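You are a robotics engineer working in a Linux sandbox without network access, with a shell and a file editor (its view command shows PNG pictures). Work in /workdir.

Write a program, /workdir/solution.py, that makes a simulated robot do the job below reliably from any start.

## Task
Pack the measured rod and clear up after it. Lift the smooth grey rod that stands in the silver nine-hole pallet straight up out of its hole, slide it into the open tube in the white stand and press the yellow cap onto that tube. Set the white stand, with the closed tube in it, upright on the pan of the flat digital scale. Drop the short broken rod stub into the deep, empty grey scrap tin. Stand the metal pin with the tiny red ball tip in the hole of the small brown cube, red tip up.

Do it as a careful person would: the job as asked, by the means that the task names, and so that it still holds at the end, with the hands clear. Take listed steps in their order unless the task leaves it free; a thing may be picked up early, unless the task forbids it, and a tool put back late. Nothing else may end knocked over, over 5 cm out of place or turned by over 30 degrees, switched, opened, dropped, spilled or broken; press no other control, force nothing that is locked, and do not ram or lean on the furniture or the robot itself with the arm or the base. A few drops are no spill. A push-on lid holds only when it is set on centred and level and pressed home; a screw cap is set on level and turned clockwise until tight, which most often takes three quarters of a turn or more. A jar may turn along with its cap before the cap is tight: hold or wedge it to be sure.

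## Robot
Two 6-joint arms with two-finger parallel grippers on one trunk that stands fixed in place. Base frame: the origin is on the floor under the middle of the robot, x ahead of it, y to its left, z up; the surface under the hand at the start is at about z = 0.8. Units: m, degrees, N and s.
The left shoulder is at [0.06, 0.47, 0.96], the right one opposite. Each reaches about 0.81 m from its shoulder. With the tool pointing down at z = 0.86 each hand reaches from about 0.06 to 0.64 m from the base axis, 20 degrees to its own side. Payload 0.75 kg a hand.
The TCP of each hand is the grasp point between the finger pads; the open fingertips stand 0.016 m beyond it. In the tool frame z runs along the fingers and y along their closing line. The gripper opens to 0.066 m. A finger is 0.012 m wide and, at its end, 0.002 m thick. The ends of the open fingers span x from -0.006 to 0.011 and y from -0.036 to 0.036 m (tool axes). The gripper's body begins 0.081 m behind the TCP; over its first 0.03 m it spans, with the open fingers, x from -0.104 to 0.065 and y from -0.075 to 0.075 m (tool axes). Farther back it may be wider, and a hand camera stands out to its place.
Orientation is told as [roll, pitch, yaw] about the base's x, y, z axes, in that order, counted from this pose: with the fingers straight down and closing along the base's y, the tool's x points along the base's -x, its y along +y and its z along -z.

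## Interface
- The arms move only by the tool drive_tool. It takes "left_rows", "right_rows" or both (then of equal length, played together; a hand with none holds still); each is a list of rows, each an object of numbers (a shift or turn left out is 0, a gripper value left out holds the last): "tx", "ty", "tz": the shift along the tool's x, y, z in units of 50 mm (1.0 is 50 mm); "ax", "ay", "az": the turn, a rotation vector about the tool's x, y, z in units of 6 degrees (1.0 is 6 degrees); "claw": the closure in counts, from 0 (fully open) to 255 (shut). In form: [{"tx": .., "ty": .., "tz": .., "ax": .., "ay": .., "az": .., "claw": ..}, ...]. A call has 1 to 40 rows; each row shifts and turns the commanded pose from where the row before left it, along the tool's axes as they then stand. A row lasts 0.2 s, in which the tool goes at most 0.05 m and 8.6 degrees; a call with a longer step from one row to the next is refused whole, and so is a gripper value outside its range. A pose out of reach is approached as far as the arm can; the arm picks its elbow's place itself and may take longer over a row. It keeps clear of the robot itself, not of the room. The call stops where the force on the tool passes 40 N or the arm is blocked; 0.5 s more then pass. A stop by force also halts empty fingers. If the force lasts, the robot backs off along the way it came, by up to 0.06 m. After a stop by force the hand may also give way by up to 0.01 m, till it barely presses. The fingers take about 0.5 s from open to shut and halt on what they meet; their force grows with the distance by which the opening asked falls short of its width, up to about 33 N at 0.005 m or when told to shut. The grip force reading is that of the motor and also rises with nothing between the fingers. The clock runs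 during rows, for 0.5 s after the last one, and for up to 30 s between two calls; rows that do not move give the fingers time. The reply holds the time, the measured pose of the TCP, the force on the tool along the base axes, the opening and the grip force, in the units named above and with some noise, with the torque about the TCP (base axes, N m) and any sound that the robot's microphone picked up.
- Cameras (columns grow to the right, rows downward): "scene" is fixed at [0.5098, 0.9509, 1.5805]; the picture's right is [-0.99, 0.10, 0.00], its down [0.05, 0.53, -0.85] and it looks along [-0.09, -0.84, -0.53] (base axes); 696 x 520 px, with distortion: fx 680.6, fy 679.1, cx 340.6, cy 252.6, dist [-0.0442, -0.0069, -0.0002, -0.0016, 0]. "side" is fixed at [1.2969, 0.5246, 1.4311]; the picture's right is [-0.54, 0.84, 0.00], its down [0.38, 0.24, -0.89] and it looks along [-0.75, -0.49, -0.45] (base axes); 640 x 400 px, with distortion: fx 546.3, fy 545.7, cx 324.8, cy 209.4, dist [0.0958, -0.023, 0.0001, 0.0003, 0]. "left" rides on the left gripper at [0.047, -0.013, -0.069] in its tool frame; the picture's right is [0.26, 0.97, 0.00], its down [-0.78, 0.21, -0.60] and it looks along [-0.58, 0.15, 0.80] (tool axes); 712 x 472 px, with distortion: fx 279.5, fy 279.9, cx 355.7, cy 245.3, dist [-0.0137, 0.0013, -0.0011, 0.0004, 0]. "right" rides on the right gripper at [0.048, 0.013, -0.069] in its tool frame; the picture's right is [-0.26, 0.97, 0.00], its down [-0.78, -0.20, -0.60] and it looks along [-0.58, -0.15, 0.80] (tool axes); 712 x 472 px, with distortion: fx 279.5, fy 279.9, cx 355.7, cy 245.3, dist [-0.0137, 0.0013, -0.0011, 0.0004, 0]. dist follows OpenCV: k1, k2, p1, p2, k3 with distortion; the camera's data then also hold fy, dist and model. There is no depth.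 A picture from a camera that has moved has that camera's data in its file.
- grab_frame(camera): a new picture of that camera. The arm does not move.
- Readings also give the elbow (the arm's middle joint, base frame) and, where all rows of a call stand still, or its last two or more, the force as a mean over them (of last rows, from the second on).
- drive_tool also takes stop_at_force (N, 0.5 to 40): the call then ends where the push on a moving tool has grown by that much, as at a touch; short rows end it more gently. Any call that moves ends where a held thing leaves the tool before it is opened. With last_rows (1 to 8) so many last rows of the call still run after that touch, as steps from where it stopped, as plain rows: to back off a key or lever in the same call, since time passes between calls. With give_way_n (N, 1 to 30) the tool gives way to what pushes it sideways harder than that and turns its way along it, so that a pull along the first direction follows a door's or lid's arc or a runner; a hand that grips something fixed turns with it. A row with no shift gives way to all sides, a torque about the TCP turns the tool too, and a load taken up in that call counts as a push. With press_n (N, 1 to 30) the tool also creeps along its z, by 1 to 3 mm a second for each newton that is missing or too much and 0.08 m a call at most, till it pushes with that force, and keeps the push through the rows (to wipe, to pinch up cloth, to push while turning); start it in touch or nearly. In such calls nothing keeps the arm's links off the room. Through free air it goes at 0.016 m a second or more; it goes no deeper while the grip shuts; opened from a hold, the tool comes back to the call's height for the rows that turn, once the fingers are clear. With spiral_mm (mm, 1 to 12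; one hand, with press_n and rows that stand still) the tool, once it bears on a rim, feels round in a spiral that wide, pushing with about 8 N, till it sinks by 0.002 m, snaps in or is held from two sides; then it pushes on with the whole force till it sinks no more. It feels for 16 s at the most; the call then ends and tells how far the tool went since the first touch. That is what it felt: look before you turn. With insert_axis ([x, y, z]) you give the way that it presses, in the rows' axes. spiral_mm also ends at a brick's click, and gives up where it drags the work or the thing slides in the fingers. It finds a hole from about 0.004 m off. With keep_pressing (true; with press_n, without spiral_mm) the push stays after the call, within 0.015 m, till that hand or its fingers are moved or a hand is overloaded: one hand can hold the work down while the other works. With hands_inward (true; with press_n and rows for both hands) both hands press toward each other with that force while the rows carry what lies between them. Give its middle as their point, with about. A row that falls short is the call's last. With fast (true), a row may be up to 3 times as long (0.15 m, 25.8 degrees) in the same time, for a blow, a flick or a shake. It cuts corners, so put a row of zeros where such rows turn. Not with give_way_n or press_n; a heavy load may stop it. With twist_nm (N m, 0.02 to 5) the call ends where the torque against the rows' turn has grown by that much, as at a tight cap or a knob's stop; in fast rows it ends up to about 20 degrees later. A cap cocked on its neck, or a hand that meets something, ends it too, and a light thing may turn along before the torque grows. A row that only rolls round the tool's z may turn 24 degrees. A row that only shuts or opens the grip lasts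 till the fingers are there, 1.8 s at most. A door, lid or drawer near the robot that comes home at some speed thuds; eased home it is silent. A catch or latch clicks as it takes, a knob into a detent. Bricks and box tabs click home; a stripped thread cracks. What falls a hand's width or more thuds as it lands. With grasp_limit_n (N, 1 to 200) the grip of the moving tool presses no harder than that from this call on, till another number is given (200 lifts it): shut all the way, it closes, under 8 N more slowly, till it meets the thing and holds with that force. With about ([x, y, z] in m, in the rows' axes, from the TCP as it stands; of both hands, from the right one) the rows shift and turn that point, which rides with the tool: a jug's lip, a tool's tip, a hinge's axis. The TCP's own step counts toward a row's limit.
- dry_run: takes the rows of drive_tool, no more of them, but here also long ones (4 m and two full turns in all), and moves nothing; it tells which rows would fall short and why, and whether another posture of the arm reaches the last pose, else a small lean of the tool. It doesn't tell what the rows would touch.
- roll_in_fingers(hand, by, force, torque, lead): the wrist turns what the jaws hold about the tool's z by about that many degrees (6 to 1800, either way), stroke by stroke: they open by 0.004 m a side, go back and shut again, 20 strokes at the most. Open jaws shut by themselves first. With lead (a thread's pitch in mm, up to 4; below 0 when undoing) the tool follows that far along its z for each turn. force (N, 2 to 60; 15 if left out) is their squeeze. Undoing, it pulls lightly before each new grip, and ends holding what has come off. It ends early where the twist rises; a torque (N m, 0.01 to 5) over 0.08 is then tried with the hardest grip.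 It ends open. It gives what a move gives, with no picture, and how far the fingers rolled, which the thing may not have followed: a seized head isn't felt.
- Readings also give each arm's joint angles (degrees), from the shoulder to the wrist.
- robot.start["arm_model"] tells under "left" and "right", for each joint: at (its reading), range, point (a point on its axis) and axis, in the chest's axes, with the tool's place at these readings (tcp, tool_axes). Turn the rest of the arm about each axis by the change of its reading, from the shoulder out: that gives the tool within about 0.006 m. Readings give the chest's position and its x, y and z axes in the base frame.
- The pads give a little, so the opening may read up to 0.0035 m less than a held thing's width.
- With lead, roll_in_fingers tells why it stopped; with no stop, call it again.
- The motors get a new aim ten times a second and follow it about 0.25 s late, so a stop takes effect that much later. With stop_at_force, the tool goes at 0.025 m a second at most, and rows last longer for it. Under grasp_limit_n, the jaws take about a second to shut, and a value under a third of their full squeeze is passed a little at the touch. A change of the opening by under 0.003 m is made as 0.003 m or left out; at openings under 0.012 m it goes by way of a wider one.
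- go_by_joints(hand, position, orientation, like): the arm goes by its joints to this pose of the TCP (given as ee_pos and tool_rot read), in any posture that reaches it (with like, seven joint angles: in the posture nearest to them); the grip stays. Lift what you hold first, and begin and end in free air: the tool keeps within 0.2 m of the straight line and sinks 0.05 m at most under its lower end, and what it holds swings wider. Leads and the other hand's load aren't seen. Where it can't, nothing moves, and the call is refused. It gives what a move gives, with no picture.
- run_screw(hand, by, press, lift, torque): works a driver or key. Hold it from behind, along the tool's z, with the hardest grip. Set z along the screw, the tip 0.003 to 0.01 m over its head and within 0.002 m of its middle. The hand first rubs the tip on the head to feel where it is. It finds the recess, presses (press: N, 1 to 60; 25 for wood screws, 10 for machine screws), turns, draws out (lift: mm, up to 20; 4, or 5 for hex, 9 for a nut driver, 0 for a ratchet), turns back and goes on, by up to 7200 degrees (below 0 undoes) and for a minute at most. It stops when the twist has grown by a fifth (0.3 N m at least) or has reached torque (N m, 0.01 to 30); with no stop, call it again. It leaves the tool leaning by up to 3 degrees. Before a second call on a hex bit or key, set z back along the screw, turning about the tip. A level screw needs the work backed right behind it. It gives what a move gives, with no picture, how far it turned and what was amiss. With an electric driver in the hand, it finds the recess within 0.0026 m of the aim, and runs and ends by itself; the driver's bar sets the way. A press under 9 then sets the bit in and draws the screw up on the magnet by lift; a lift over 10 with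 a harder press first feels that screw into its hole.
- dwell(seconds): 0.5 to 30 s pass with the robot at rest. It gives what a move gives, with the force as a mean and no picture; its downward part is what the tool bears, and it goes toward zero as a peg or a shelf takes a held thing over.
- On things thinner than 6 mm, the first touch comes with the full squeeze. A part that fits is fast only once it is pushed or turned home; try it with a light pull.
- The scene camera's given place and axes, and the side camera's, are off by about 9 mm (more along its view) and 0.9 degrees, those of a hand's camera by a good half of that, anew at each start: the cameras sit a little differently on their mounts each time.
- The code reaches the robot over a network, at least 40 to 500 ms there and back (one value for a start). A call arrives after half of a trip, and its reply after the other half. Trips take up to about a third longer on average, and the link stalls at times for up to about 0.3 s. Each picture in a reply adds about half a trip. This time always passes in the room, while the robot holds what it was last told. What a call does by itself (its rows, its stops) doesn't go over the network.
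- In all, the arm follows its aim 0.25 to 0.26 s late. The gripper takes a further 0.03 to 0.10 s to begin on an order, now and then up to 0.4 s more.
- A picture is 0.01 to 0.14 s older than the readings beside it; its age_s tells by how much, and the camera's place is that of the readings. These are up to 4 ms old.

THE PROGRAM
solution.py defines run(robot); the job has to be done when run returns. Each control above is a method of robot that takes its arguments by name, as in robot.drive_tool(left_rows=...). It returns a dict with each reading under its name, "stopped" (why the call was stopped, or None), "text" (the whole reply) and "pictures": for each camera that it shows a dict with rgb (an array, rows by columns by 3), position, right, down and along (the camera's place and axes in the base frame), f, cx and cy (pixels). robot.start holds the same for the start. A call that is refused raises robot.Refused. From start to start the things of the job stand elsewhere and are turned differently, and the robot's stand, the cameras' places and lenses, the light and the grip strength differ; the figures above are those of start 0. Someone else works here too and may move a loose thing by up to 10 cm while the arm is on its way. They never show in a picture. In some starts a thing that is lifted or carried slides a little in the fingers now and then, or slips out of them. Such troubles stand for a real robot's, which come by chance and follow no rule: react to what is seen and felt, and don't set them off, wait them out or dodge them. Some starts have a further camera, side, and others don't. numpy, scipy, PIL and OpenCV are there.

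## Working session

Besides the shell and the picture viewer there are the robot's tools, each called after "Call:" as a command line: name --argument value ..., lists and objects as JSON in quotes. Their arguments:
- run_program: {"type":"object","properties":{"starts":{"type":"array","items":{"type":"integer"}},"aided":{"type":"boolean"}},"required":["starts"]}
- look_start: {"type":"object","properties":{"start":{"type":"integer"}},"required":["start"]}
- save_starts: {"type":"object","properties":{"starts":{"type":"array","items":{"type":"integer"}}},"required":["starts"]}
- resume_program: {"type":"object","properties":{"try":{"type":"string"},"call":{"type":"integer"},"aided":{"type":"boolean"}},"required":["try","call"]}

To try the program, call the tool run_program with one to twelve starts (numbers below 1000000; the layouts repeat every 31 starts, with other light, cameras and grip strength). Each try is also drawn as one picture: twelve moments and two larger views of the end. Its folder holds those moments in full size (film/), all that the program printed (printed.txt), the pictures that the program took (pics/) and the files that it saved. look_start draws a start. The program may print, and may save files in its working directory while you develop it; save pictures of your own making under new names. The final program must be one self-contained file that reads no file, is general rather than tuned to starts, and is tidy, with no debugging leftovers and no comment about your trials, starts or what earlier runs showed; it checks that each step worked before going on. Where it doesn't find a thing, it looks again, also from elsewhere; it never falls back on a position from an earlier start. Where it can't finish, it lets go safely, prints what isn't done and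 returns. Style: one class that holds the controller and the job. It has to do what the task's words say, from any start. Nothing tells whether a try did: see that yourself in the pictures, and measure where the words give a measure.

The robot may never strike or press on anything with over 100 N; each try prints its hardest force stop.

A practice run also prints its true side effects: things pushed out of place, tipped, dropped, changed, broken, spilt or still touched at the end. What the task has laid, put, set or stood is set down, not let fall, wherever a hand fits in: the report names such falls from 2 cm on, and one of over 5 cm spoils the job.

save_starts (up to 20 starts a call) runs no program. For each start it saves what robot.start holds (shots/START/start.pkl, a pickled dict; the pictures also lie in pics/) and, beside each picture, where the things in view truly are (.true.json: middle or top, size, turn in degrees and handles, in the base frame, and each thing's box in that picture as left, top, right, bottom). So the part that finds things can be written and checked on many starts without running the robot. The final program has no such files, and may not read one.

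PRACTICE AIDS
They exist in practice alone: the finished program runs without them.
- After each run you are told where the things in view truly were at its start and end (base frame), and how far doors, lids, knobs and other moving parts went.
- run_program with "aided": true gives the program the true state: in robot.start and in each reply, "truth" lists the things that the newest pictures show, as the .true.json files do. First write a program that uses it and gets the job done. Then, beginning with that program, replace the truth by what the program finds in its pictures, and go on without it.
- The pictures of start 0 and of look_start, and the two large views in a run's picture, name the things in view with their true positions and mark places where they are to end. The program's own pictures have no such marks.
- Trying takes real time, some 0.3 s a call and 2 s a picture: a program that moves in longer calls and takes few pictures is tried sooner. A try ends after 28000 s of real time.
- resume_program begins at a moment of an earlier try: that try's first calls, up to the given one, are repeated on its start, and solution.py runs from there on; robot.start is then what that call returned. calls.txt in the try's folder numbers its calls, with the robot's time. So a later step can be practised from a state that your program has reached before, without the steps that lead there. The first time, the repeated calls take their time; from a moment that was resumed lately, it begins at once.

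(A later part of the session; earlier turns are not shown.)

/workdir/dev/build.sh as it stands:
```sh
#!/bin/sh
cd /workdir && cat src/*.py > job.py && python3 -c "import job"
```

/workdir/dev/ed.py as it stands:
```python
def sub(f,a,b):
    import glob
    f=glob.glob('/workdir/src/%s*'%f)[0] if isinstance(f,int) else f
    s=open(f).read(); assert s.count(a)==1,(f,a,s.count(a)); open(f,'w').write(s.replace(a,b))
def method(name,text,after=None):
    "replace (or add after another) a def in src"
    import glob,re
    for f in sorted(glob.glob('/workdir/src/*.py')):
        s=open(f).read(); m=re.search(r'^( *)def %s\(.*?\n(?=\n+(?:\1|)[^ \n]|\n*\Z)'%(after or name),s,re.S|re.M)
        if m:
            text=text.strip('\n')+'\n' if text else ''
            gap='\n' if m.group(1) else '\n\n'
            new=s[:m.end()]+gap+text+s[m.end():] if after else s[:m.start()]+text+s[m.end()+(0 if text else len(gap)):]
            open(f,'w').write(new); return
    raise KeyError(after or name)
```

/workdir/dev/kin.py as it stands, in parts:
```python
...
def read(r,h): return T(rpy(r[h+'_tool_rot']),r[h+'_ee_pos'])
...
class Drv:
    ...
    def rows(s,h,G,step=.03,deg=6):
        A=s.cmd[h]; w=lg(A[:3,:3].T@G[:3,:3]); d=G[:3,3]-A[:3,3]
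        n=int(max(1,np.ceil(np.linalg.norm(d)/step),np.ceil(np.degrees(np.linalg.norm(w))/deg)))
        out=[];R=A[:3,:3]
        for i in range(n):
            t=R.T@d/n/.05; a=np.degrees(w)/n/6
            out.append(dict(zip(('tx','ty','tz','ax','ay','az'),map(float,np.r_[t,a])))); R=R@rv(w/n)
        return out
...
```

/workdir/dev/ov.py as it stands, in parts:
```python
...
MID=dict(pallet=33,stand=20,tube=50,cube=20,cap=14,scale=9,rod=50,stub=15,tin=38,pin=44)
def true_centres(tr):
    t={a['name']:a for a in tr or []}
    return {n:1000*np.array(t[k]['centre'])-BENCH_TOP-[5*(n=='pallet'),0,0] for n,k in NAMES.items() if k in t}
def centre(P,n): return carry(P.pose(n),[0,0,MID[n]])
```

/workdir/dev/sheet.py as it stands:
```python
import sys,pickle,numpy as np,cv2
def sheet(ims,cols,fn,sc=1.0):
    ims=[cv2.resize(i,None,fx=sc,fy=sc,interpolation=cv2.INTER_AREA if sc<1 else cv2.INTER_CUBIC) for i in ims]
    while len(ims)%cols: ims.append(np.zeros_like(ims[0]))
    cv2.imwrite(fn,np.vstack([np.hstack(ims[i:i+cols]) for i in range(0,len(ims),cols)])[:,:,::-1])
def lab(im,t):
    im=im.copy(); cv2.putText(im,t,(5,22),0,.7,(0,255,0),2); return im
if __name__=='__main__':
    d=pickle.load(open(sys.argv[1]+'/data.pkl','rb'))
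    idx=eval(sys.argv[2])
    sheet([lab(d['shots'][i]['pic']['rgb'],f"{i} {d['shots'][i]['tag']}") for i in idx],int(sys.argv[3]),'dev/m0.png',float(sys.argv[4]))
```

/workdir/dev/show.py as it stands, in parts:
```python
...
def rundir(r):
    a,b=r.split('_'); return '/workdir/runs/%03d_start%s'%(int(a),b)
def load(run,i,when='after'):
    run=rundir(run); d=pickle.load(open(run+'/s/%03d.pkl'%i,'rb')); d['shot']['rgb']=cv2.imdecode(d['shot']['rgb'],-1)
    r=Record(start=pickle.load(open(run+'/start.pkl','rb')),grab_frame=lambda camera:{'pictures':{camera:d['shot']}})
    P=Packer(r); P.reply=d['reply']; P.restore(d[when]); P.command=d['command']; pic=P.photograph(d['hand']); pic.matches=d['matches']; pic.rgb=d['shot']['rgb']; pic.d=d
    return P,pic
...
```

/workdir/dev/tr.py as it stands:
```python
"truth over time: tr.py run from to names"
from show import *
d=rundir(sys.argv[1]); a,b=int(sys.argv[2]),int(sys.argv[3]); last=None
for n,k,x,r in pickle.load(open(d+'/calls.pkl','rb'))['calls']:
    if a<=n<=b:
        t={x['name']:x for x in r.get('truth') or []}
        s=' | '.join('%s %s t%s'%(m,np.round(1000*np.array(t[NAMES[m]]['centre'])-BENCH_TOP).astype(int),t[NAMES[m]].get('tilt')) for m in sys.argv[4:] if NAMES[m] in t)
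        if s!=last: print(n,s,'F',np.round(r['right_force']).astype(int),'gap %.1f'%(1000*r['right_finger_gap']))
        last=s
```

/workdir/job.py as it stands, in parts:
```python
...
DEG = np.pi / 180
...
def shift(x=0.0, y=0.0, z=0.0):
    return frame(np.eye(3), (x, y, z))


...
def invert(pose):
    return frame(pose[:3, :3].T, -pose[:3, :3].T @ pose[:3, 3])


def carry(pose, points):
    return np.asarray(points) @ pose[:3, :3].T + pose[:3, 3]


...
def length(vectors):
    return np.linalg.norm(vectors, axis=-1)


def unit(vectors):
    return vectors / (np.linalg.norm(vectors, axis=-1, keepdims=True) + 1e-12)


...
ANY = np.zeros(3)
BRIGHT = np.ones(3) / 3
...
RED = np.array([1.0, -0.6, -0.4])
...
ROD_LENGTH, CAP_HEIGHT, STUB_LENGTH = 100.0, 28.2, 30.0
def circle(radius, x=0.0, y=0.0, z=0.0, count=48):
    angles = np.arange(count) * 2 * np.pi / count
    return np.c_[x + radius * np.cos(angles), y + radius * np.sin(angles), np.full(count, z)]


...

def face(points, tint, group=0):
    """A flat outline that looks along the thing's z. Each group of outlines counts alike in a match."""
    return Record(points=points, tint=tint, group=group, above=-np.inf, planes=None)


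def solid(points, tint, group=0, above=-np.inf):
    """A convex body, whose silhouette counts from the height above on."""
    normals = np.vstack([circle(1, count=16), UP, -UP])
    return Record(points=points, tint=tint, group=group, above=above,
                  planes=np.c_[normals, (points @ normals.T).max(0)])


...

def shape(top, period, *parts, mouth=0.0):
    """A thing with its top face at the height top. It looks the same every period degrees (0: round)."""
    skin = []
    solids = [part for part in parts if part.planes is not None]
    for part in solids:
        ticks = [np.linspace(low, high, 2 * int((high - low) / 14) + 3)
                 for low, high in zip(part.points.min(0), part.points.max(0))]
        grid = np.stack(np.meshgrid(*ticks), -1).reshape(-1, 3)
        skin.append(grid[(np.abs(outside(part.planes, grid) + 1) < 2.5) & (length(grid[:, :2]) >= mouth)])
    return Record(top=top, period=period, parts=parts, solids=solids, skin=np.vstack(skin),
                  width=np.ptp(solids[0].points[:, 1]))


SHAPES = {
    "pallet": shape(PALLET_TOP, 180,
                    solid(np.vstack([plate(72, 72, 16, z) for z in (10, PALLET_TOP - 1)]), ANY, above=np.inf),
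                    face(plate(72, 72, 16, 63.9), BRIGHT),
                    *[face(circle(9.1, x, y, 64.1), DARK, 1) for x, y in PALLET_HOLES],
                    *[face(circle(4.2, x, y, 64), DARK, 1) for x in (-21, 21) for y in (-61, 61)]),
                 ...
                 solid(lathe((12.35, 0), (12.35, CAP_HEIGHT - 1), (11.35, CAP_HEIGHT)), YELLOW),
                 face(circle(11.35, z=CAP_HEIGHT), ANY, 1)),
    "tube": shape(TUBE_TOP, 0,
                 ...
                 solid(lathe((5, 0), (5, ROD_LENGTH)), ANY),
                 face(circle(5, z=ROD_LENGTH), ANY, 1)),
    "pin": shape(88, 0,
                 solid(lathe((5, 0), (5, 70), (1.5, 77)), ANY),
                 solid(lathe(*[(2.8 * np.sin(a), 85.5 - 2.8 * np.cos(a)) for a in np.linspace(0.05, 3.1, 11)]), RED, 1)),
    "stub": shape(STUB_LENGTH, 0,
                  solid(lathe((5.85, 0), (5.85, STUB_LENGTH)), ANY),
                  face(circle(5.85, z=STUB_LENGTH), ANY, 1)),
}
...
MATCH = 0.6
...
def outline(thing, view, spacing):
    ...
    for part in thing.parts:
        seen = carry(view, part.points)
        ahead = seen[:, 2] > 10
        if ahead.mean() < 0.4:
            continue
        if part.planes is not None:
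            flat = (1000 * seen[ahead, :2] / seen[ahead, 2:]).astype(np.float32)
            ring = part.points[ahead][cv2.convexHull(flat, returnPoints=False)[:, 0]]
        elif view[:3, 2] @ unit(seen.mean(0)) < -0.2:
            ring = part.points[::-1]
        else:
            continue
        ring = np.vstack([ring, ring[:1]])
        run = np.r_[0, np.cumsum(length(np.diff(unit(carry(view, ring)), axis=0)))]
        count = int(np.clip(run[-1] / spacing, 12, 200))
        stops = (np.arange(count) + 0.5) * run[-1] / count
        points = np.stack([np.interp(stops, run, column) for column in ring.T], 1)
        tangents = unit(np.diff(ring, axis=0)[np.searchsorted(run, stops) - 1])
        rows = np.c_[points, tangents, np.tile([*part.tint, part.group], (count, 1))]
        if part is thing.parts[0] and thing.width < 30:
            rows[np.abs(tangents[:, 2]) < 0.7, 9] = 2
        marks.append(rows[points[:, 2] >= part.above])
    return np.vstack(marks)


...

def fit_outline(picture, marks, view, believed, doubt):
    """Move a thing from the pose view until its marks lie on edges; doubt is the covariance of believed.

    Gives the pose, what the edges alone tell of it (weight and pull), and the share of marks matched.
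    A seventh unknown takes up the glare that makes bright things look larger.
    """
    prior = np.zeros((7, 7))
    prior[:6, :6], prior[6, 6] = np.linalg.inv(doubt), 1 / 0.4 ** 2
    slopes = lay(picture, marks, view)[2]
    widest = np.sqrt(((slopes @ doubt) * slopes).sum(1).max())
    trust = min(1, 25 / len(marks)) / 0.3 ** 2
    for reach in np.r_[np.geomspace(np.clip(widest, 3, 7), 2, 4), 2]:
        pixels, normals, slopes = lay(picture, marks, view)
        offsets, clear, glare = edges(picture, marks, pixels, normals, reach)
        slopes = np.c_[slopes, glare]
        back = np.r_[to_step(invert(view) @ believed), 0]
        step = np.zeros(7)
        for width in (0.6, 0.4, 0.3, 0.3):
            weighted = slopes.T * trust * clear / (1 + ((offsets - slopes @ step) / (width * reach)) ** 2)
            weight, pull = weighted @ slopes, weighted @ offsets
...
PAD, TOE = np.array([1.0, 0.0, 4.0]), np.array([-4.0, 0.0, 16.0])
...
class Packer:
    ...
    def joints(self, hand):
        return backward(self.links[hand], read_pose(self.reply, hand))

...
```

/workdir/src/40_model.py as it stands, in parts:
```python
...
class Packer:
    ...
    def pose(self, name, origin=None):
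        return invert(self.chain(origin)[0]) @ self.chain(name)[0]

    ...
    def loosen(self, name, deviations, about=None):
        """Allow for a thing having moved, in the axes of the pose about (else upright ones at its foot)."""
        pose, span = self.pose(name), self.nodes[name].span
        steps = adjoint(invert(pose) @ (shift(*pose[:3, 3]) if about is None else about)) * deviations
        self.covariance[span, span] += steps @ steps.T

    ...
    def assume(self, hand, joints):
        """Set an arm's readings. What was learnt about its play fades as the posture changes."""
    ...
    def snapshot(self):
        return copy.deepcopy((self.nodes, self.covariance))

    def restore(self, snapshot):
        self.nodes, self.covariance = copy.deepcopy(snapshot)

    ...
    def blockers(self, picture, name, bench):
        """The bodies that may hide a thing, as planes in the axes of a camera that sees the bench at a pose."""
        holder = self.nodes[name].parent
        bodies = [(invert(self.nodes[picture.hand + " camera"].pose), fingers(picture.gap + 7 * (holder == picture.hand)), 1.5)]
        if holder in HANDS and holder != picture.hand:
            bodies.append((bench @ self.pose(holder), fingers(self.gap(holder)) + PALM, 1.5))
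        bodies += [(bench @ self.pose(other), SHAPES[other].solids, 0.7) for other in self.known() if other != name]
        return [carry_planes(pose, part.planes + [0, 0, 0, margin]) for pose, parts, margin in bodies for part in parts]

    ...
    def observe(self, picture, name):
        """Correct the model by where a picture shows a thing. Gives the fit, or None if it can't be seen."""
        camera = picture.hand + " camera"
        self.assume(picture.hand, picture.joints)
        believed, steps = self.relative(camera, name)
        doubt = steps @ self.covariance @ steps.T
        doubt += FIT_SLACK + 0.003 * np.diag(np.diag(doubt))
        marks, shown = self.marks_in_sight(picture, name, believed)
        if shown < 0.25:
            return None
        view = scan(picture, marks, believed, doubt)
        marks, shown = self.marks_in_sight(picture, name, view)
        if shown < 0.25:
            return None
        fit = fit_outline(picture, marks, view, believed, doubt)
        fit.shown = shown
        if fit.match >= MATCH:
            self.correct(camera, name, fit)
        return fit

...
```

```bash
cd /workdir/dev; python3 tr.py 16_0 1 86 stand | cut -c1-28 | uniq -f1 | tr '\n' ';'; ./lg 16_0 79 85 | cut -c1-90; python3 - <<'E'
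from show import *
for s in (7,13,22,27,0,11):
    last={}
    for n,k,x,r in pickle.load(open(rundir('16_%d'%s)+'/calls.pkl','rb'))['calls']:
        for t in r.get('truth') or []:
            c=1000*np.array(t['centre']); m=t['name']
            if m in last and length(c-last[m])>6 and min(r['right_finger_gap'],r['left_finger_gap'])>.0245 and abs(r['right_finger_gap']-.04)>.002: print(s,n,m,last[m],c,t.get('turn'))
            last[m]=c
E
```

```text
1 stand [550 -94  20] t0 F [;78 stand [550 -95  20] t0 F ;79 stand [ 535 -110   20] t0;81 stand [ 535 -111   20] t0;79 . r 3 [547.2 -107.5 101.4] lag [-4.4 -4.4 -19.1] gap 9.2 Fz 12 miss [8.6 1.9 6.7] rot [
79 < slide -6.7 
79 > relax right
80 . r 1 [546.6 -106.6 101.3] lag [1.5 -0.4 6.6] gap 9.0 Fz -1 
80 JOINTS relax () [ 35 37 70 12 45 -18]
81 . r 0 [546.8 -107.5 101.4] lag [1.3 0.5 6.6] gap 34.0 Fz -2 
82 . r 3 [546.5 -108.0 131.5] lag [2.4 0.8 24.7] gap 34.0 Fz -8 
83 PIC 24 r scale 0.88 stand 0.13!14 tube 0.36 rod 0.30 
83 > cap_tube
83 > plan cap
83 > pick right cap 5
84 . r 28 [419.5 -79.0 59.4] lag [-0.2 -1.7 -7.3] gap 48.0 Fz 6 
85 PIC 25 r scale 0.76 stand 0.04!15 cube 0.91 cap 0.95 tube 0.36 stub 0.87 
85 > steer rightTraceback (most recent call last):
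  File "<stdin>", line 6, in <module>
KeyError: 'centre'
```

View /workdir/dev/m0.png

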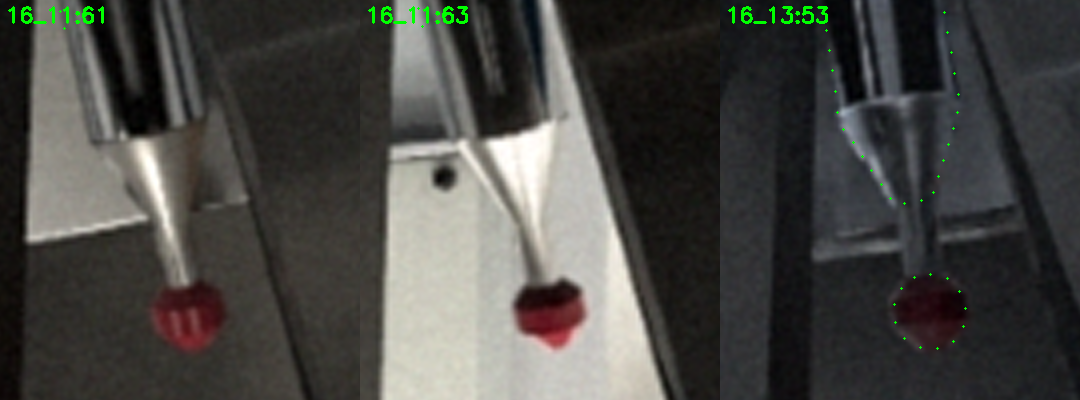

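```bash
cd /workdir/dev; ./lg 16_0 46 80 | grep -v "slide\|steer" | awk '/PIC/ || $1>=68' | cut -c1-130; python3 tr.py 16_0 72 81 rod tube; python3 - <<'E'
from show import *
for s in (7,13,22,27,0,11):
    last={}
    for n,k,x,r in pickle.load(open(rundir('16_%d'%s)+'/calls.pkl','rb'))['calls']:
        for t in r.get('truth') or []:
            if 'centre' not in t: continue
            c=1000*np.array(t['centre']); m=t['name']
            if m in last and length(c-last[m])>6 and min(r['right_finger_gap'],r['left_finger_gap'])>.0245 and abs(r['right_finger_gap']-.04)>.002: print(s,n,m,last[m],c,t.get('turn'))
            last[m]=c
E
```

```text
47 PIC 20 r pallet 0.89 scale 0.98 stand 1.00 tube 0.92 rod 0.91 
51 PIC 21 r pallet 0.88 scale 1.00 stand 1.00 tube 0.96 rod 0.92 | rod in hand [50.7 -0.1 75.9] ax [34.8 0.1]
57 PIC 22 r scale 1.00 stand 0.98 tube 0.68 rod 0.60 | rod in hand [49.5 0.1 75.2] ax [33.1 -0.0]
66 PIC 23 r scale 1.00 stand 0.98 tube 0.71 rod 0.66 | rod in hand [46.8 -0.0 73.3] ax [31.7 -0.0]
68 . r 1 [549.7 -103.2 193.7] lag [0.9 -3.1 -15.5] gap 9.2 Fz 2 miss [0.6 -0.7 -12.8] rot [0.1 -0.2 -0.1] 
69 . r 1 [551.8 -102.4 193.3] lag [-0.4 -3.9 -7.6] gap 9.0 Fz 13 miss [-2.8 0.0 -12.3] rot [-0.1 0.6 0.1] 
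70 . r 14 [550.9 -102.4 192.7] lag [-2.1 -3.8 -29.5] gap 9.0 Fz 21 
71 . r 15 [549.6 -103.9 186.7] lag [-3.1 -4.5 -39.3] gap 9.2 Fz 18 
72 . r 10 [549.9 -103.8 178.1] lag [-2.0 -4.9 -39.6] gap 9.2 Fz 19 
73 . r 1 [550.7 -102.6 177.0] lag [-4.3 -4.3 -40.9] gap 9.2 Fz 22 miss [-1.1 -0.6 -0.6] rot [0.0 0.2 -0.1] 
74 . r 1 [550.5 -102.6 176.6] lag [-3.8 -5.7 -33.9] gap 9.2 Fz 16 miss [-1.0 -0.6 -0.2] rot [0.0 0.2 0.1] 
74 < enter True 
74 JOINTS enter ('rod',) [ 35 33 63 10 53 -16]
75 . r 3 [549.6 -103.8 164.0] lag [-3.9 -5.9 -39.6] gap 9.2 Fz 21 miss [0.9 0.1 -55.7] rot [-0.0 -0.1 0.1] 
76 . r 3 [549.9 -103.2 155.2] lag [-4.4 -6.9 -41.4] gap 9.2 Fz 22 miss [-0.1 -0.3 -46.9] rot [0.1 0.1 0.3] 
77 . r 3 [551.1 -103.2 146.5] lag [-6.0 -7.6 -43.3] gap 9.2 Fz 23 miss [-1.1 0.2 -38.2] rot [-0.1 0.2 -0.2] 
78 . r 3 [550.0 -103.6 132.6] lag [-6.6 -7.7 -39.8] gap 9.2 Fz 22 miss [0.4 0.1 -24.3] rot [-0.0 -0.1 0.0] 
79 . r 3 [547.2 -107.5 101.4] lag [-4.4 -4.4 -19.1] gap 9.2 Fz 12 miss [8.6 1.9 6.7] rot [0.4 -2.5 -0.1] 
79 > relax right
80 . r 1 [546.6 -106.6 101.3] lag [1.5 -0.4 6.6] gap 9.0 Fz -1 
80 JOINTS relax () [ 35 37 70 12 45 -18]
72 rod [544 -99 143] t5 | tube [548 -96  50] t5 F [ 2  2 19] gap 9.2
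73 rod [545 -99 143] t6 | tube [548 -96  50] t5 F [ 6  5 22] gap 9.2
75 rod [544 -99 143] t6 | tube [548 -96  50] t5 F [ 5  4 21] gap 9.2
76 rod [545 -98 143] t8 | tube [548 -96  50] t5 F [ 5  5 22] gap 9.2
77 rod [548 -97 142] t12 | tube [548 -96  50] t6 F [ 6  4 23] gap 9.2
78 rod [549 -94 142] t15 | tube [548 -97  50] t6 F [ 7  6 22] gap 9.2
79 rod [559 -84  91] t107 | tube [ 535 -110   50] t2 F [ 4  2 12] gap 9.2
80 rod [559 -83  90] t108 | tube [ 534 -110   50] t2 F [ 0  1 -1] gap 9.0
81 rod [562 -66  30] t121 | tube [ 534 -112   50] t2 F [-7 -4 -2] gap 34.0
7 74 carbide rod blank [601. -91. 944.] [620. -32. 826.] None
7 75 carbide rod blank [620. -32. 826.] [634. -52. 805.] None
7 347 packing tube [609.  32. 914.] [601.  25. 868.] None
7 347 tube stand [604.  28. 884.] [601.  26. 838.] None
13 79 carbide rod blank [ 548. -257.  871.] [ 549. -258.  860.] None
13 227 broken rod stub [383. -21. 857.] [378.  -8. 810.] None
22 81 carbide rod blank [ 501. -134.  873.] [ 502. -134.  860.] None
27 81 carbide rod blank [ 500. -311.  872.] [ 500. -311.  860.] None
0 81 carbide rod blank [559. -83. 890.] [562. -66. 830.] None
11 80 carbide rod blank [ 550. -100.  870.] [ 551. -101.  860.] None
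```

```bash
cd /workdir/dev; cat > held.py <<'E'
"true place of held things in the hand: held.py runs"
from show import *
for run in sys.argv[1:]:
    D=pickle.load(open(rundir(run)+'/calls.pkl','rb')); P,_=load(run,20); P.restore(D['final']); out=[]; last=None
    for n,k,x,r in D['calls']:
        P.reply=r; c=true_centres(r.get('truth'))
        for h in HANDS:
            if not .005<r[h+'_finger_gap']<.0245 or r[h+'_grip_force']<5: continue
            P.assume(h,P.joints(h)); T=invert(P.pose(h))
            for m in('rod','cap','stub','pin'):
                if m in c:
                    v=carry(T,c[m])
                    if length(v)<(70 if m=='rod' else 30) and abs(v[1])<4 and (m=='cap')==(r[h+'_finger_gap']>.02) and (last is None or last[0]!=m or length(v-last[1])>1.8): out.append('%d %s %.0f,%.0f'%(n,m,v[0],v[2])); last=m,v
    print(run,'grip %.0f'%max(r['right_grip_force'] for *_,r in D['calls']),'; '.join(out))
E
python3 held.py 16_0 16_7 16_13 16_22 16_27 16_11 15_7 15_22 15_27; python3 show.py "16_0:21,22,23 16_7:21,22,23" 6 1.5 [270,20,420,380] && echo ok
```

```text
16_0 grip 34 377 pin -4,9; 381 pin 6,10; 401 pin 8,11; 468 pin 6,10; 470 pin 4,8; 471 pin 3,7; 473 pin -1,4; 474 pin -7,1; 475 pin -10,-0; 476 pin -13,-4; 477 pin -16,-7
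16_7 grip 23 47 rod 26,32; 84 cap 4,7; 94 cap 4,5; 291 cap 4,7; 301 cap 4,5; 311 cap 4,4; 317 cap 4,2; 357 stub 4,7; 365 stub 3,8; 382 pin 1,14; 385 pin 0,13
16_13 grip 34 49 rod 24,34; 72 rod 22,36; 93 cap 8,9; 218 stub 4,7; 242 pin 4,17; 246 pin -1,16
16_22 grip 25 49 rod 19,36; 63 rod 19,35; 91 cap 2,9; 99 cap 1,10; 272 cap 1,12; 273 cap 2,14; 327 stub 2,9; 331 stub 3,8; 353 pin 3,16
16_27 grip 22 232 stub 7,8; 235 stub 6,6
16_11 grip 23 90 cap 7,5; 353 stub 7,3; 358 stub 8,6; 380 pin -2,11; 384 pin 3,10
15_7 grip 23 48 rod 27,30; 58 rod 28,30; 97 cap 4,8; 143 cap 3,7; 147 cap 2,5
15_22 grip 25 49 rod 19,38; 55 rod 20,41; 68 rod 21,42; 98 cap 2,10; 102 cap 1,11; 140 cap -0,9
15_27 grip 22 
ok
```

```bash
cd /workdir/dev; python3 - <<'E'
s=open('held.py').read()
s=s.replace("P,_=load(run,20); P.restore(D['final']);","P,pic=load(run,16); c0=[true_centres(r.get('truth')) for *_,r in D['calls'][:16]]; off=np.mean([centre(P,m)-c[m] for c in c0 for m in('cube','stand','cap') if m in c],0)*[1,1,0]; P.restore(D['final']);").replace("carry(T,c[m])","carry(T,c[m]+off)")
open('held.py','w').write(s)
E
python3 held.py 16_0 16_7 16_13 16_22 16_27 16_11 15_27
```

```text
16_0 grip 34 50 rod 22,34; 55 rod 28,41; 62 rod 32,39; 68 rod 30,40; 71 rod 27,34; 72 rod 21,28; 74 rod 21,26; 75 rod 14,16; 76 rod 9,9; 77 rod 3,3; 78 rod -8,-7; 79 rod -14,19; 92 cap 3,8; 96 cap 5,11; 159 cap 6,12; 350 stub 5,8; 377 pin 1,13; 381 pin 2,15; 386 pin 4,16; 467 pin 3,15; 470 pin 0,13; 471 pin -1,12; 473 pin -5,9; 474 pin -10,6; 475 pin -13,4; 476 pin -17,1; 477 pin -20,-2
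16_7 grip 23 47 rod 25,33; 84 cap 4,8; 302 cap 3,5; 315 cap 4,3; 357 stub 4,7; 362 stub 3,8; 382 pin 0,13
16_13 grip 34 49 rod 21,36; 56 rod 19,37; 90 cap 3,9; 93 cap 4,11; 218 stub -0,7; 242 pin 2,14
16_22 grip 25 49 rod 20,35; 91 cap 2,9; 272 cap 2,11; 273 cap 3,14; 327 stub 3,8; 353 pin 4,17
16_27 grip 22 50 rod 20,35; 56 rod 17,36; 91 cap 1,9; 105 cap 1,9; 184 cap 2,8; 187 cap -0,4; 189 cap -1,2; 232 stub 0,9; 237 stub 2,9; 256 pin 2,14; 259 pin 2,13; 278 pin 1,12; 280 pin -0,9; 328 pin -1,8; 378 pin -3,7
16_11 grip 23 50 rod 22,34; 56 rod 24,35; 90 cap 3,7; 305 cap 2,6; 306 cap 2,4; 311 cap 1,2; 312 rod 6,23; 353 stub 3,6; 358 stub 5,6; 380 pin 1,13
15_27 grip 22 49 rod 18,38; 56 rod 17,39; 98 cap 3,8; 109 cap 4,8; 132 cap 2,7; 200 cap 1,6; 206 cap -1,6; 234 cap -1,2; 237 cap 0,1; 238 cap -1,-0; 240 cap -7,-6; 241 cap -10,-8; 243 rod 7,21
```

View /workdir/dev/m0.png

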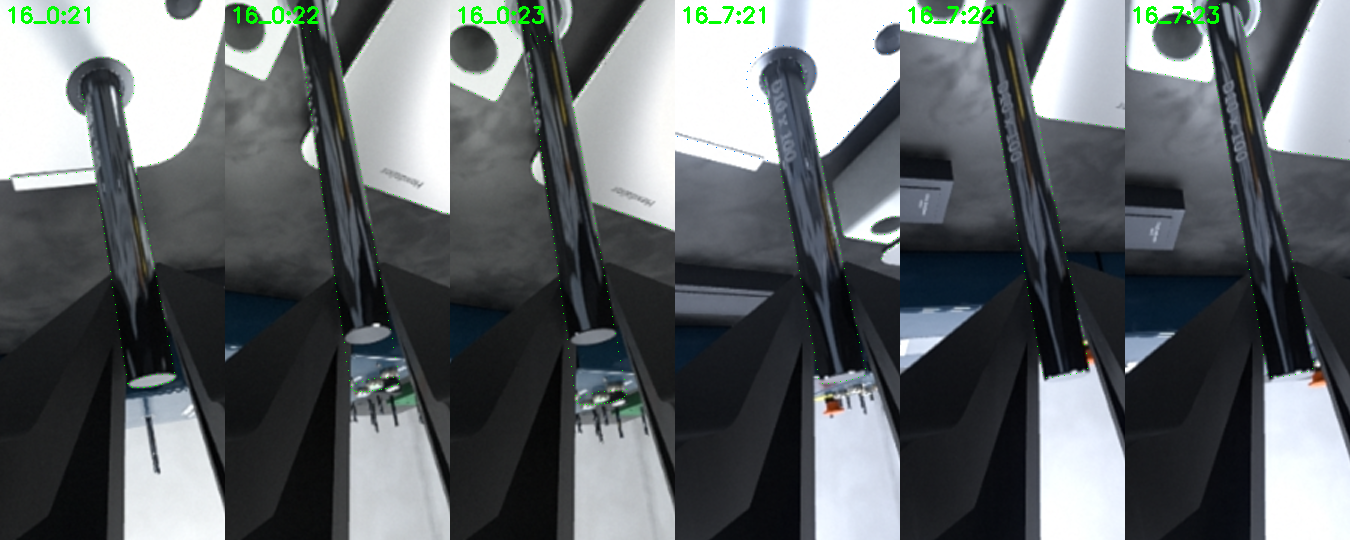

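```bash
cd /workdir/dev; cat inhand.py; python3 - <<'E'
from show import *
D=pickle.load(open(rundir('16_0')+'/calls.pkl','rb'))
for n,k,x,r in D['calls']:
    if n==73: print([t for t in r['truth'] if 'blank' in t['name']]); print(r['text'][:300])
E
```

```text
"free fits of held things: inhand.py name runs"
from show import *
name=sys.argv[1]
def truths(run):
    return {n:{x['name']:x for x in r.get('truth') or []} for n,k,a,r in pickle.load(open(rundir(run)+'/calls.pkl','rb'))['calls']}
for run in sys.argv[2:]:
    for f in sorted(glob.glob(rundir(run)+'/s/*.pkl'))[18:]:
        i=int(f[-7:-4]); P,pic=load(run,i,'before')
        if P.nodes[name].parent!=pic.hand: continue
        P.loosen(name,np.array([3,.3,3,.5*DEG,6*DEG,.5*DEG]),P.pose(pic.hand)); fit=P.observe(pic,name)
        if not fit: continue
        t={x['name']:x for x in pic.d['truth'] or []}.get(NAMES[name]); R=turn(z=-P.joints(pic.hand)[0])
        def st():
            W=R@P.pose(name); e=carry(R,centre(P,name)-centre(P,'stand')); tt=true_centres(pic.d['truth'])
            return 'tilt %5.1f %5.1f'%tuple(W[:2,2]/DEG)+(' err %s'%np.round(e-carry(R,tt[name]-tt['stand']),1) if name in tt and 'stand' in tt else '')+' foot %s'%np.round(P.nodes[name].pose[[0,2],3],1)
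        s='%s:%d m%.2f %s true %s'%(run,i,fit.match,st(),t and t['tilt'])
        try: Q,p2=load(run,i+1,'before')
        except Exception: p2=pic
        if p2.hand!=pic.hand:
            for n in P.known():
                f=P.observe(p2,n)
                if n==name and f: s+=' || m%.2f %s'%(f.match,st())
        print(s)
[{'name': 'carbide rod blank', 'centre': [0.545, -0.099, 0.943], 'size': [0.01, 0.01, 0.1], 'yaw': -143.0, 'tilt': 6, 'foot_top_z': [0.893, 0.993]}]
t: 180.1
left_ee_pos: [0.2834, 0.4425, 1.072]
left_tool_rot: [1.5, -0.9, -1.2]
left_force: [2.4, -0.4, 0.2]
left_ft_torque: [0.0, 0.0, 0.02]
left_finger_gap: 0.066
left_grip_force: 0.1
left_joint angles: [8.5, -25.8, 0.0, 112.8, -1.6, 92.3, 7.2]
left_elbow: [-0.016, 0.481, 1.256]
right_ee_pos: [0.54
```

```bash
cd /workdir/dev; export OMP_NUM_THREADS=1; cat > /tmp/e.py <<'E'
import sys,re; sys.path.insert(0,'/workdir/dev')
from ed import *
sub(20,'''def face(points, tint, group=0):
    """A flat outline that looks along the thing's z. Each group of outlines counts alike in a match."""
    return Record(points=points, tint=tint, group=group, above=-np.inf, planes=None)
''','''def face(points, tint, group=0, rim=False):
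    """A flat outline that looks along the thing's z; of a rim, only the near side counts.

    Each group of outlines weighs alike in a match.
    """
    return Record(points=points, tint=tint, group=group, above=-np.inf, planes=None, rim=rim)
''')
sub(20,'group=group, above=above,\n','group=group, above=above, rim=False,\n')
sub(20,'def shape(top, period, *parts, mouth=0.0):\n    """A thing with its top face at the height top. It looks the same every period degrees (0: round)."""',
'''def shape(top, period, *parts, mouth=0.0, blur=0.3):
    """A thing with its top face at the height top. It looks the same every period degrees (0: round).

    Its edges are seen within blur pixels; polished metal mirrors its surroundings and needs more.
    """''')
sub(20,'skin=np.vstack(skin),\n','skin=np.vstack(skin), blur=blur,\n')
sub(20,'face(circle(11.35, z=CAP_HEIGHT), ANY, 1)','face(circle(11.35, z=CAP_HEIGHT), ANY, 1, rim=True)')
sub(20,'face(circle(5, z=ROD_LENGTH), ANY, 1))','face(circle(5, z=ROD_LENGTH), BRIGHT, 1, rim=True), blur=0.8)')
sub(20,'face(circle(5.85, z=STUB_LENGTH), ANY, 1))','face(circle(5.85, z=STUB_LENGTH), ANY, 1), blur=0.5)')
sub(20,'11)]), RED, 1)),','11)]), RED, 1),\n                 blur=0.8),')
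sub(30,'/ 0.3 ** 2\n    for reach','/ blur ** 2\n    for reach'); sub(30,'def fit_outline(picture, marks, view, believed, doubt)','def fit_outline(picture, marks, view, believed, doubt, blur)')
sub(40,'fit_outline(picture, marks, view, believed, doubt)','fit_outline(picture, marks, view, believed, doubt, SHAPES[name].blur)')
sub(30,'''        elif view[:3, 2] @ unit(seen.mean(0)) < -0.2:
''','''        elif -view[:3, 2] @ seen[0] * np.ptp(part.points[:, 0]) > 0.7 * spacing * length(seen.mean(0)) ** 2:
''')
sub(30,'''        marks.append(rows[points[:, 2] >= part.above])
''','''        near = ((invert(view)[:2, 3] - points[:, :2]) * points[:, :2]).sum(1) > 0
        marks.append(rows[near if part.rim else points[:, 2] >= part.above])
''')
sub(40,'picture.gap + 7 *','picture.gap + 13 *')
E
python3 /tmp/e.py && ./build.sh; cat > ih2.py <<'E'
"replay in-hand checks: ih2.py name runs"
from show import *
name=sys.argv[1]; import os; MAXN=int(os.environ.get('N',3))
for run in sys.argv[2:]:
    D=pickle.load(open(rundir(run)+'/calls.pkl','rb')); P,pic=load(run,16); c0=[true_centres(r.get('truth')) for *_,r in D['calls'][:16]]; off=np.mean([centre(P,m)-c[m] for c in c0 for m in('cube','stand','cap') if m in c],0)*[1,1,0]
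    state=None; k=0
    for f in sorted(glob.glob(rundir(run)+'/s/*.pkl'))[18:]:
        i=int(f[-7:-4]); d=pickle.load(open(f,'rb'))
        if d['before'][0][name].parent!=d['hand'] or d['reply'][d['hand']+'_finger_gap']<.003: continue
        P,pic=load(run,i,'before'); h=pic.hand; nd=P.nodes[name]; k+=1
        if k>MAXN: break
        if state is not None:
            nd.pose=state[0]; P.covariance[nd.span]=P.covariance[:,nd.span]=0; P.covariance[nd.span,nd.span]=state[1]
        def st():
            v=P.nodes[name].pose; return '%s %.1f'%(np.round(carry(v,[0,0,MID[name]])[[0,2]],1),np.arctan2(-v[0,2],-v[2,2])/DEG)
        get=lambda:(P.nodes[name].pose,P.covariance[nd.span,nd.span].copy())
        b=P.snapshot(); a=P.observe(pic,name); s='%s:%d stay %.2f !%.0f %s'%(run,i,a.match,a.surprise,st()); sa=get(); P.restore(b)
        P.loosen(name,np.array([.7,.1,.7,.1*DEG,5*DEG,.1*DEG]),P.pose(h)@shift(*PAD)); P.loosen(name,np.array([0,0,5,0,0,0]),P.pose(name))
        m=P.observe(pic,name); moved=m.match>=MATCH and (m.match>a.match+.1 or a.surprise>10); s+=' | moved %.2f !%.0f %s %s'%(m.match,m.surprise,st(),'<<'*int(moved)); state=get() if moved else sa
        c=true_centres(d['truth']).get(name)
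        print(s,'true',None if c is None else np.round(carry(invert(P.pose(h)),c+off)[[0,2]],1))
E
python3 ih2.py rod 16_0 16_7 16_13 16_22 16_27 16_11 15_22 15_27 15_7
```

```text
16_0:21 stay 0.88 !0 [22.7 34.4] 35.0 | moved 0.90 !0 [22.9 34.2] 35.6  true [22.2 34.3]
16_0:22 stay 0.52 !1 [22.7 34.4] 35.0 | moved 0.78 !4 [27.2 43.2] 32.5 << true [29.3 41.9]
16_0:23 stay 0.53 !0 [27.2 43.2] 32.5 | moved 0.90 !2 [30.4 40.4] 37.3 << true [31.  39.1]
16_7:21 stay 0.88 !1 [25. 33.] 40.0 | moved 0.69 !0 [26.2 32.7] 42.2  true [25.1 32.9]
16_7:22 stay 0.86 !0 [24.8 33.2] 39.8 | moved 0.90 !0 [24.5 33.5] 39.1  true [24.8 34.4]
16_7:23 stay 0.74 !1 [24.7 33.4] 39.6 | moved 0.73 !1 [25.6 32.9] 41.0  true [24.2 33.7]
16_13:21 stay 0.91 !1 [19.6 36.7] 30.0 | moved 0.93 !1 [19.4 36.8] 29.5  true [21.2 35.2]
16_13:22 stay 0.91 !0 [19.6 36.8] 29.9 | moved 0.91 !0 [19.7 36.9] 29.9  true [19.4 36.6]
16_13:23 stay 0.88 !0 [19.6 36.9] 29.9 | moved 0.88 !0 [19.7 37. ] 30.0  true [19.9 36.2]
16_22:21 stay 0.91 !0 [19.  35.9] 30.2 | moved 0.90 !0 [18.8 35.9] 30.1  true [19.6 35. ]
16_22:22 stay 0.84 !0 [19.  35.9] 30.3 | moved 0.85 !0 [19. 36.] 30.3  true [20.  35.9]
16_22:23 stay 0.80 !0 [19.  35.9] 30.3 | moved 0.80 !0 [19. 36.] 30.3  true [19.9 35.2]
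16_27:21 stay 0.93 !1 [17.  36.6] 25.2 | moved 0.92 !1 [17.1 36.6] 25.4  true [19.5 35. ]
16_27:22 stay 0.86 !0 [17.2 36.6] 25.3 | moved 0.89 !0 [17.2 36.7] 25.4  true [17.6 36.5]
16_27:23 stay 0.88 !0 [17.2 36.6] 25.4 | moved 0.88 !0 [17.2 36.7] 25.4  true [17.9 36.1]
16_11:21 stay 0.93 !1 [22.7 34.2] 35.4 | moved 0.90 !1 [23.4 33.8] 36.7  true [21.9 33.9]
16_11:22 stay 0.78 !5 [23.1 34.5] 35.5 | moved 0.77 !0 [22.2 35.9] 33.3  true [23.9 35.7]
16_11:23 stay 0.86 !2 [23.2 34.7] 35.4 | moved 0.89 !0 [23.5 35.2] 35.2  true [23.5 35.2]
15_22:21 stay 0.90 !1 [20.1 37.5] 29.9 | moved 0.90 !0 [20.3 37.4] 30.4  true [20.  37.4]
15_22:22 stay 0.36 !0 [20.1 37.5] 29.9 | moved 0.86 !0 [21.  39.9] 29.7 << true [20.6 39.9]
15_22:24 stay 0.92 !4 [21.4 40.4] 29.7 | moved 0.86 !0 [23.1 40.6] 32.0  true [22.6 41.1]
15_27:21 stay 0.90 !1 [16.8 38.4] 25.3 | moved 0.92 !0 [17.3 38.5] 26.6  true [17.8 37.4]
15_27:22 stay 0.88 !0 [16.7 38.5] 25.4 | moved 0.88 !0 [16.7 38.7] 25.6  true [16.7 38.7]
15_27:24 stay 0.87 !0 [16.7 38.6] 25.5 | moved 0.89 !0 [16.6 38.8] 25.6  true [17.1 38.8]
15_7:21 stay 0.70 !0 [24.8 32.3] 39.8 | moved 0.85 !1 [25.6 33.3] 39.7 << true [26.8 29.6]
15_7:22 stay 0.53 !4 [25.6 33.3] 39.7 | moved 0.76 !3 [25.9 31.5] 41.2 << true [26.4 30. ]
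15_7:24 stay 0.74 !0 [26.1 31.4] 40.9 | moved 0.80 !1 [27.8 30.5] 44.5  true [26.8 31.1]
```

```bash
cd /workdir/dev; export OMP_NUM_THREADS=1; N=4 python3 ih2.py pin 16_0 16_7 16_13 16_27 16_11; N=4 python3 ih2.py cap 16_0 16_7 16_13 16_22 16_27 16_11 | awk 'NR%4!=3'
```

```text
16_0:61 stay 0.84 !0 [ 1.8 12.8] 54.9 | moved 0.84 !0 [ 2.  12.9] 54.1  true [ 1.3 12.7]
16_0:62 stay 0.26 !0 [ 1.8 12.8] 54.9 | moved 0.66 !1 [ 4.1 15.1] 53.5 << true [ 3.4 15.6]
16_0:63 stay 0.74 !0 [ 4.1 15. ] 54.0 | moved 0.70 !0 [ 4.2 15.1] 54.2  true [ 3.3 15.5]
16_0:64 stay 0.65 !0 [ 4.  14.9] 54.2 | moved 0.70 !1 [ 3.8 15.9] 50.1  true [ 3.2 15.5]
16_7:61 stay 0.74 !0 [ 0.7 13.2] 65.2 | moved 0.80 !0 [ 0.7 12.9] 65.5  true [ 0.2 13.1]
16_7:62 stay 0.78 !0 [ 0.7 13.1] 65.2 | moved 0.70 !0 [ 0.8 13.3] 64.5  true [ 0.5 13.3]
16_7:63 stay 0.75 !0 [ 0.7 13.1] 65.1 | moved 0.76 !0 [ 1.  13.4] 64.1  true [ 0.8 12.7]
16_7:64 stay 0.72 !0 [ 0.8 13.1] 65.1 | moved 0.70 !0 [ 0.9 13.4] 63.7  true [ 0.2 13.2]
16_13:53 stay 0.81 !2 [ 1.8 13.8] 34.6 | moved 0.80 !1 [ 2.  13.8] 34.1  true [ 1.6 13.5]
16_13:54 stay 0.74 !0 [ 1.8 13.7] 34.6 | moved 0.74 !0 [ 1.7 13.7] 34.6  true [ 1.9 13.2]
16_13:55 stay 0.73 !0 [ 1.7 13.8] 34.6 | moved 0.72 !0 [ 1.7 13.8] 34.7  true [ 2.  13.7]
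16_13:56 stay 0.69 !0 [ 1.7 13.8] 34.7 | moved 0.72 !0 [ 1.5 14. ] 33.9  true [ 2.5 13.4]
16_27:53 stay 0.77 !0 [ 2.  13.3] 39.7 | moved 0.77 !0 [ 1.9 13.2] 39.9  true [ 2.1 13.8]
16_27:54 stay 0.55 !0 [ 2.  13.3] 39.7 | moved 0.54 !0 [ 2.  13.3] 39.7  true [ 1.9 13.3]
16_27:55 stay 0.68 !0 [ 1.9 13.3] 39.7 | moved 0.71 !0 [ 1.8 13.4] 39.7  true [ 2.5 12.9]
16_27:56 stay 0.33 !1 [ 1.9 13.3] 39.7 | moved 0.57 !1 [ 1.9 13.3] 39.7  true [-0.5  9.4]
16_11:61 stay 0.83 !1 [ 1.  12.5] 54.9 | moved 0.77 !0 [ 1.3 12.7] 53.9  true [ 0.9 12.4]
16_11:62 stay 0.55 !0 [ 1.  12.5] 54.9 | moved 0.49 !1 [ 1.  12.5] 54.9  true [ 0.6 12.7]
16_11:63 stay 0.71 !0 [ 1.  12.5] 54.9 | moved 0.55 !1 [ 1.  12.5] 54.9  true [ 0.6 12.9]
16_11:64 stay 0.66 !2 [ 1.  12.5] 54.8 | moved 0.66 !1 [ 1.5 12.8] 52.9  true [ 0.3 13.4]
16_0:27 stay 0.79 !3 [4.1 8. ] 30.1 | moved 0.79 !1 [4.1 8. ] 30.1  true [3.7 8. ]
16_0:28 stay 0.85 !36 [5.3 8.7] 29.8 | moved 0.85 !3 [6.2 9.7] 29.7 << true [ 5.7 10.1]
16_0:30 stay 0.84 !0 [6.3 9.6] 29.8 | moved 0.84 !0 [6.3 9.6] 29.8  true [ 5.4 10.4]
16_7:27 stay 0.80 !1 [3.6 7.1] 39.8 | moved 0.80 !1 [3.6 7.2] 39.7  true [3.5 7.6]
16_7:28 stay 0.81 !0 [3.7 7.1] 39.8 | moved 0.81 !0 [3.8 7.1] 39.8  true [3.4 6.8]
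16_7:30 stay 0.81 !0 [3.7 7.1] 39.7 | moved 0.81 !0 [3.8 7.2] 39.7  true [4.  7.5]
16_13:27 stay 0.81 !1 [3.6 8.1] 19.6 | moved 0.81 !0 [3.6 8.1] 19.5  true [3.5 8. ]
16_13:28 stay 0.80 !13 [4.2 8.7] 19.7 | moved 0.81 !0 [4.5 9.8] 20.7 << true [ 4.6 10.7]
16_13:30 stay 0.78 !0 [4.5 9.8] 20.7 | moved 0.78 !0 [4.6 9.9] 20.7  true [ 4.3 10.7]
16_22:27 stay 0.88 !0 [2.4 8.7] 20.1 | moved 0.88 !0 [2.4 8.8] 20.1  true [2.5 8.6]
16_22:28 stay 0.77 !0 [2.5 8.6] 20.1 | moved 0.77 !0 [2.6 8.6] 20.3  true [2.7 9.2]
16_22:30 stay 0.77 !7 [2.6 8.6] 19.9 | moved 0.77 !1 [2.5 8.4] 18.3  true [1.5 8.6]
16_27:27 stay 0.83 !2 [1.6 8.3] 14.7 | moved 0.83 !0 [1.6 8.2] 14.7  true [1.4 8.6]
16_27:28 stay 0.74 !0 [1.7 8.2] 14.7 | moved 0.73 !0 [1.7 8.2] 14.8  true [1.6 8.8]
16_27:30 stay 0.76 !0 [1.7 8.1] 14.7 | moved 0.76 !0 [1.8 8.1] 14.8  true [1.9 9.1]
16_11:27 stay 0.79 !1 [2.6 7.3] 29.7 | moved 0.80 !1 [2.7 7.2] 29.6  true [2.6 7.4]
16_11:28 stay 0.73 !0 [2.7 7.2] 29.7 | moved 0.73 !0 [2.9 7.1] 29.8  true [2.2 7.6]
16_11:30 stay 0.76 !1 [2.8 7.2] 29.7 | moved 0.77 !0 [3.  7.1] 29.8  true [2.  7.3]
```

```bash
cd /workdir/dev; grep -h "PIC" ../runs/016_start{13,22,7}/log.txt | grep -A1 "stub in hand" | awk '{print $1,$3,$4}' | tr '\n' ';'; python3 show.py "16_13:49,50 16_22:57,58 16_7:57,58" 3 0.66 && echo ok
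```

```text
219 47 r;223 48 r;226 49 r;229 50 r;--  ;328 55 l;332 56 l;335 57 l;338 58 l;--  ;358 55 l;363 56 l;366 57 l;369 58 l;ok
```

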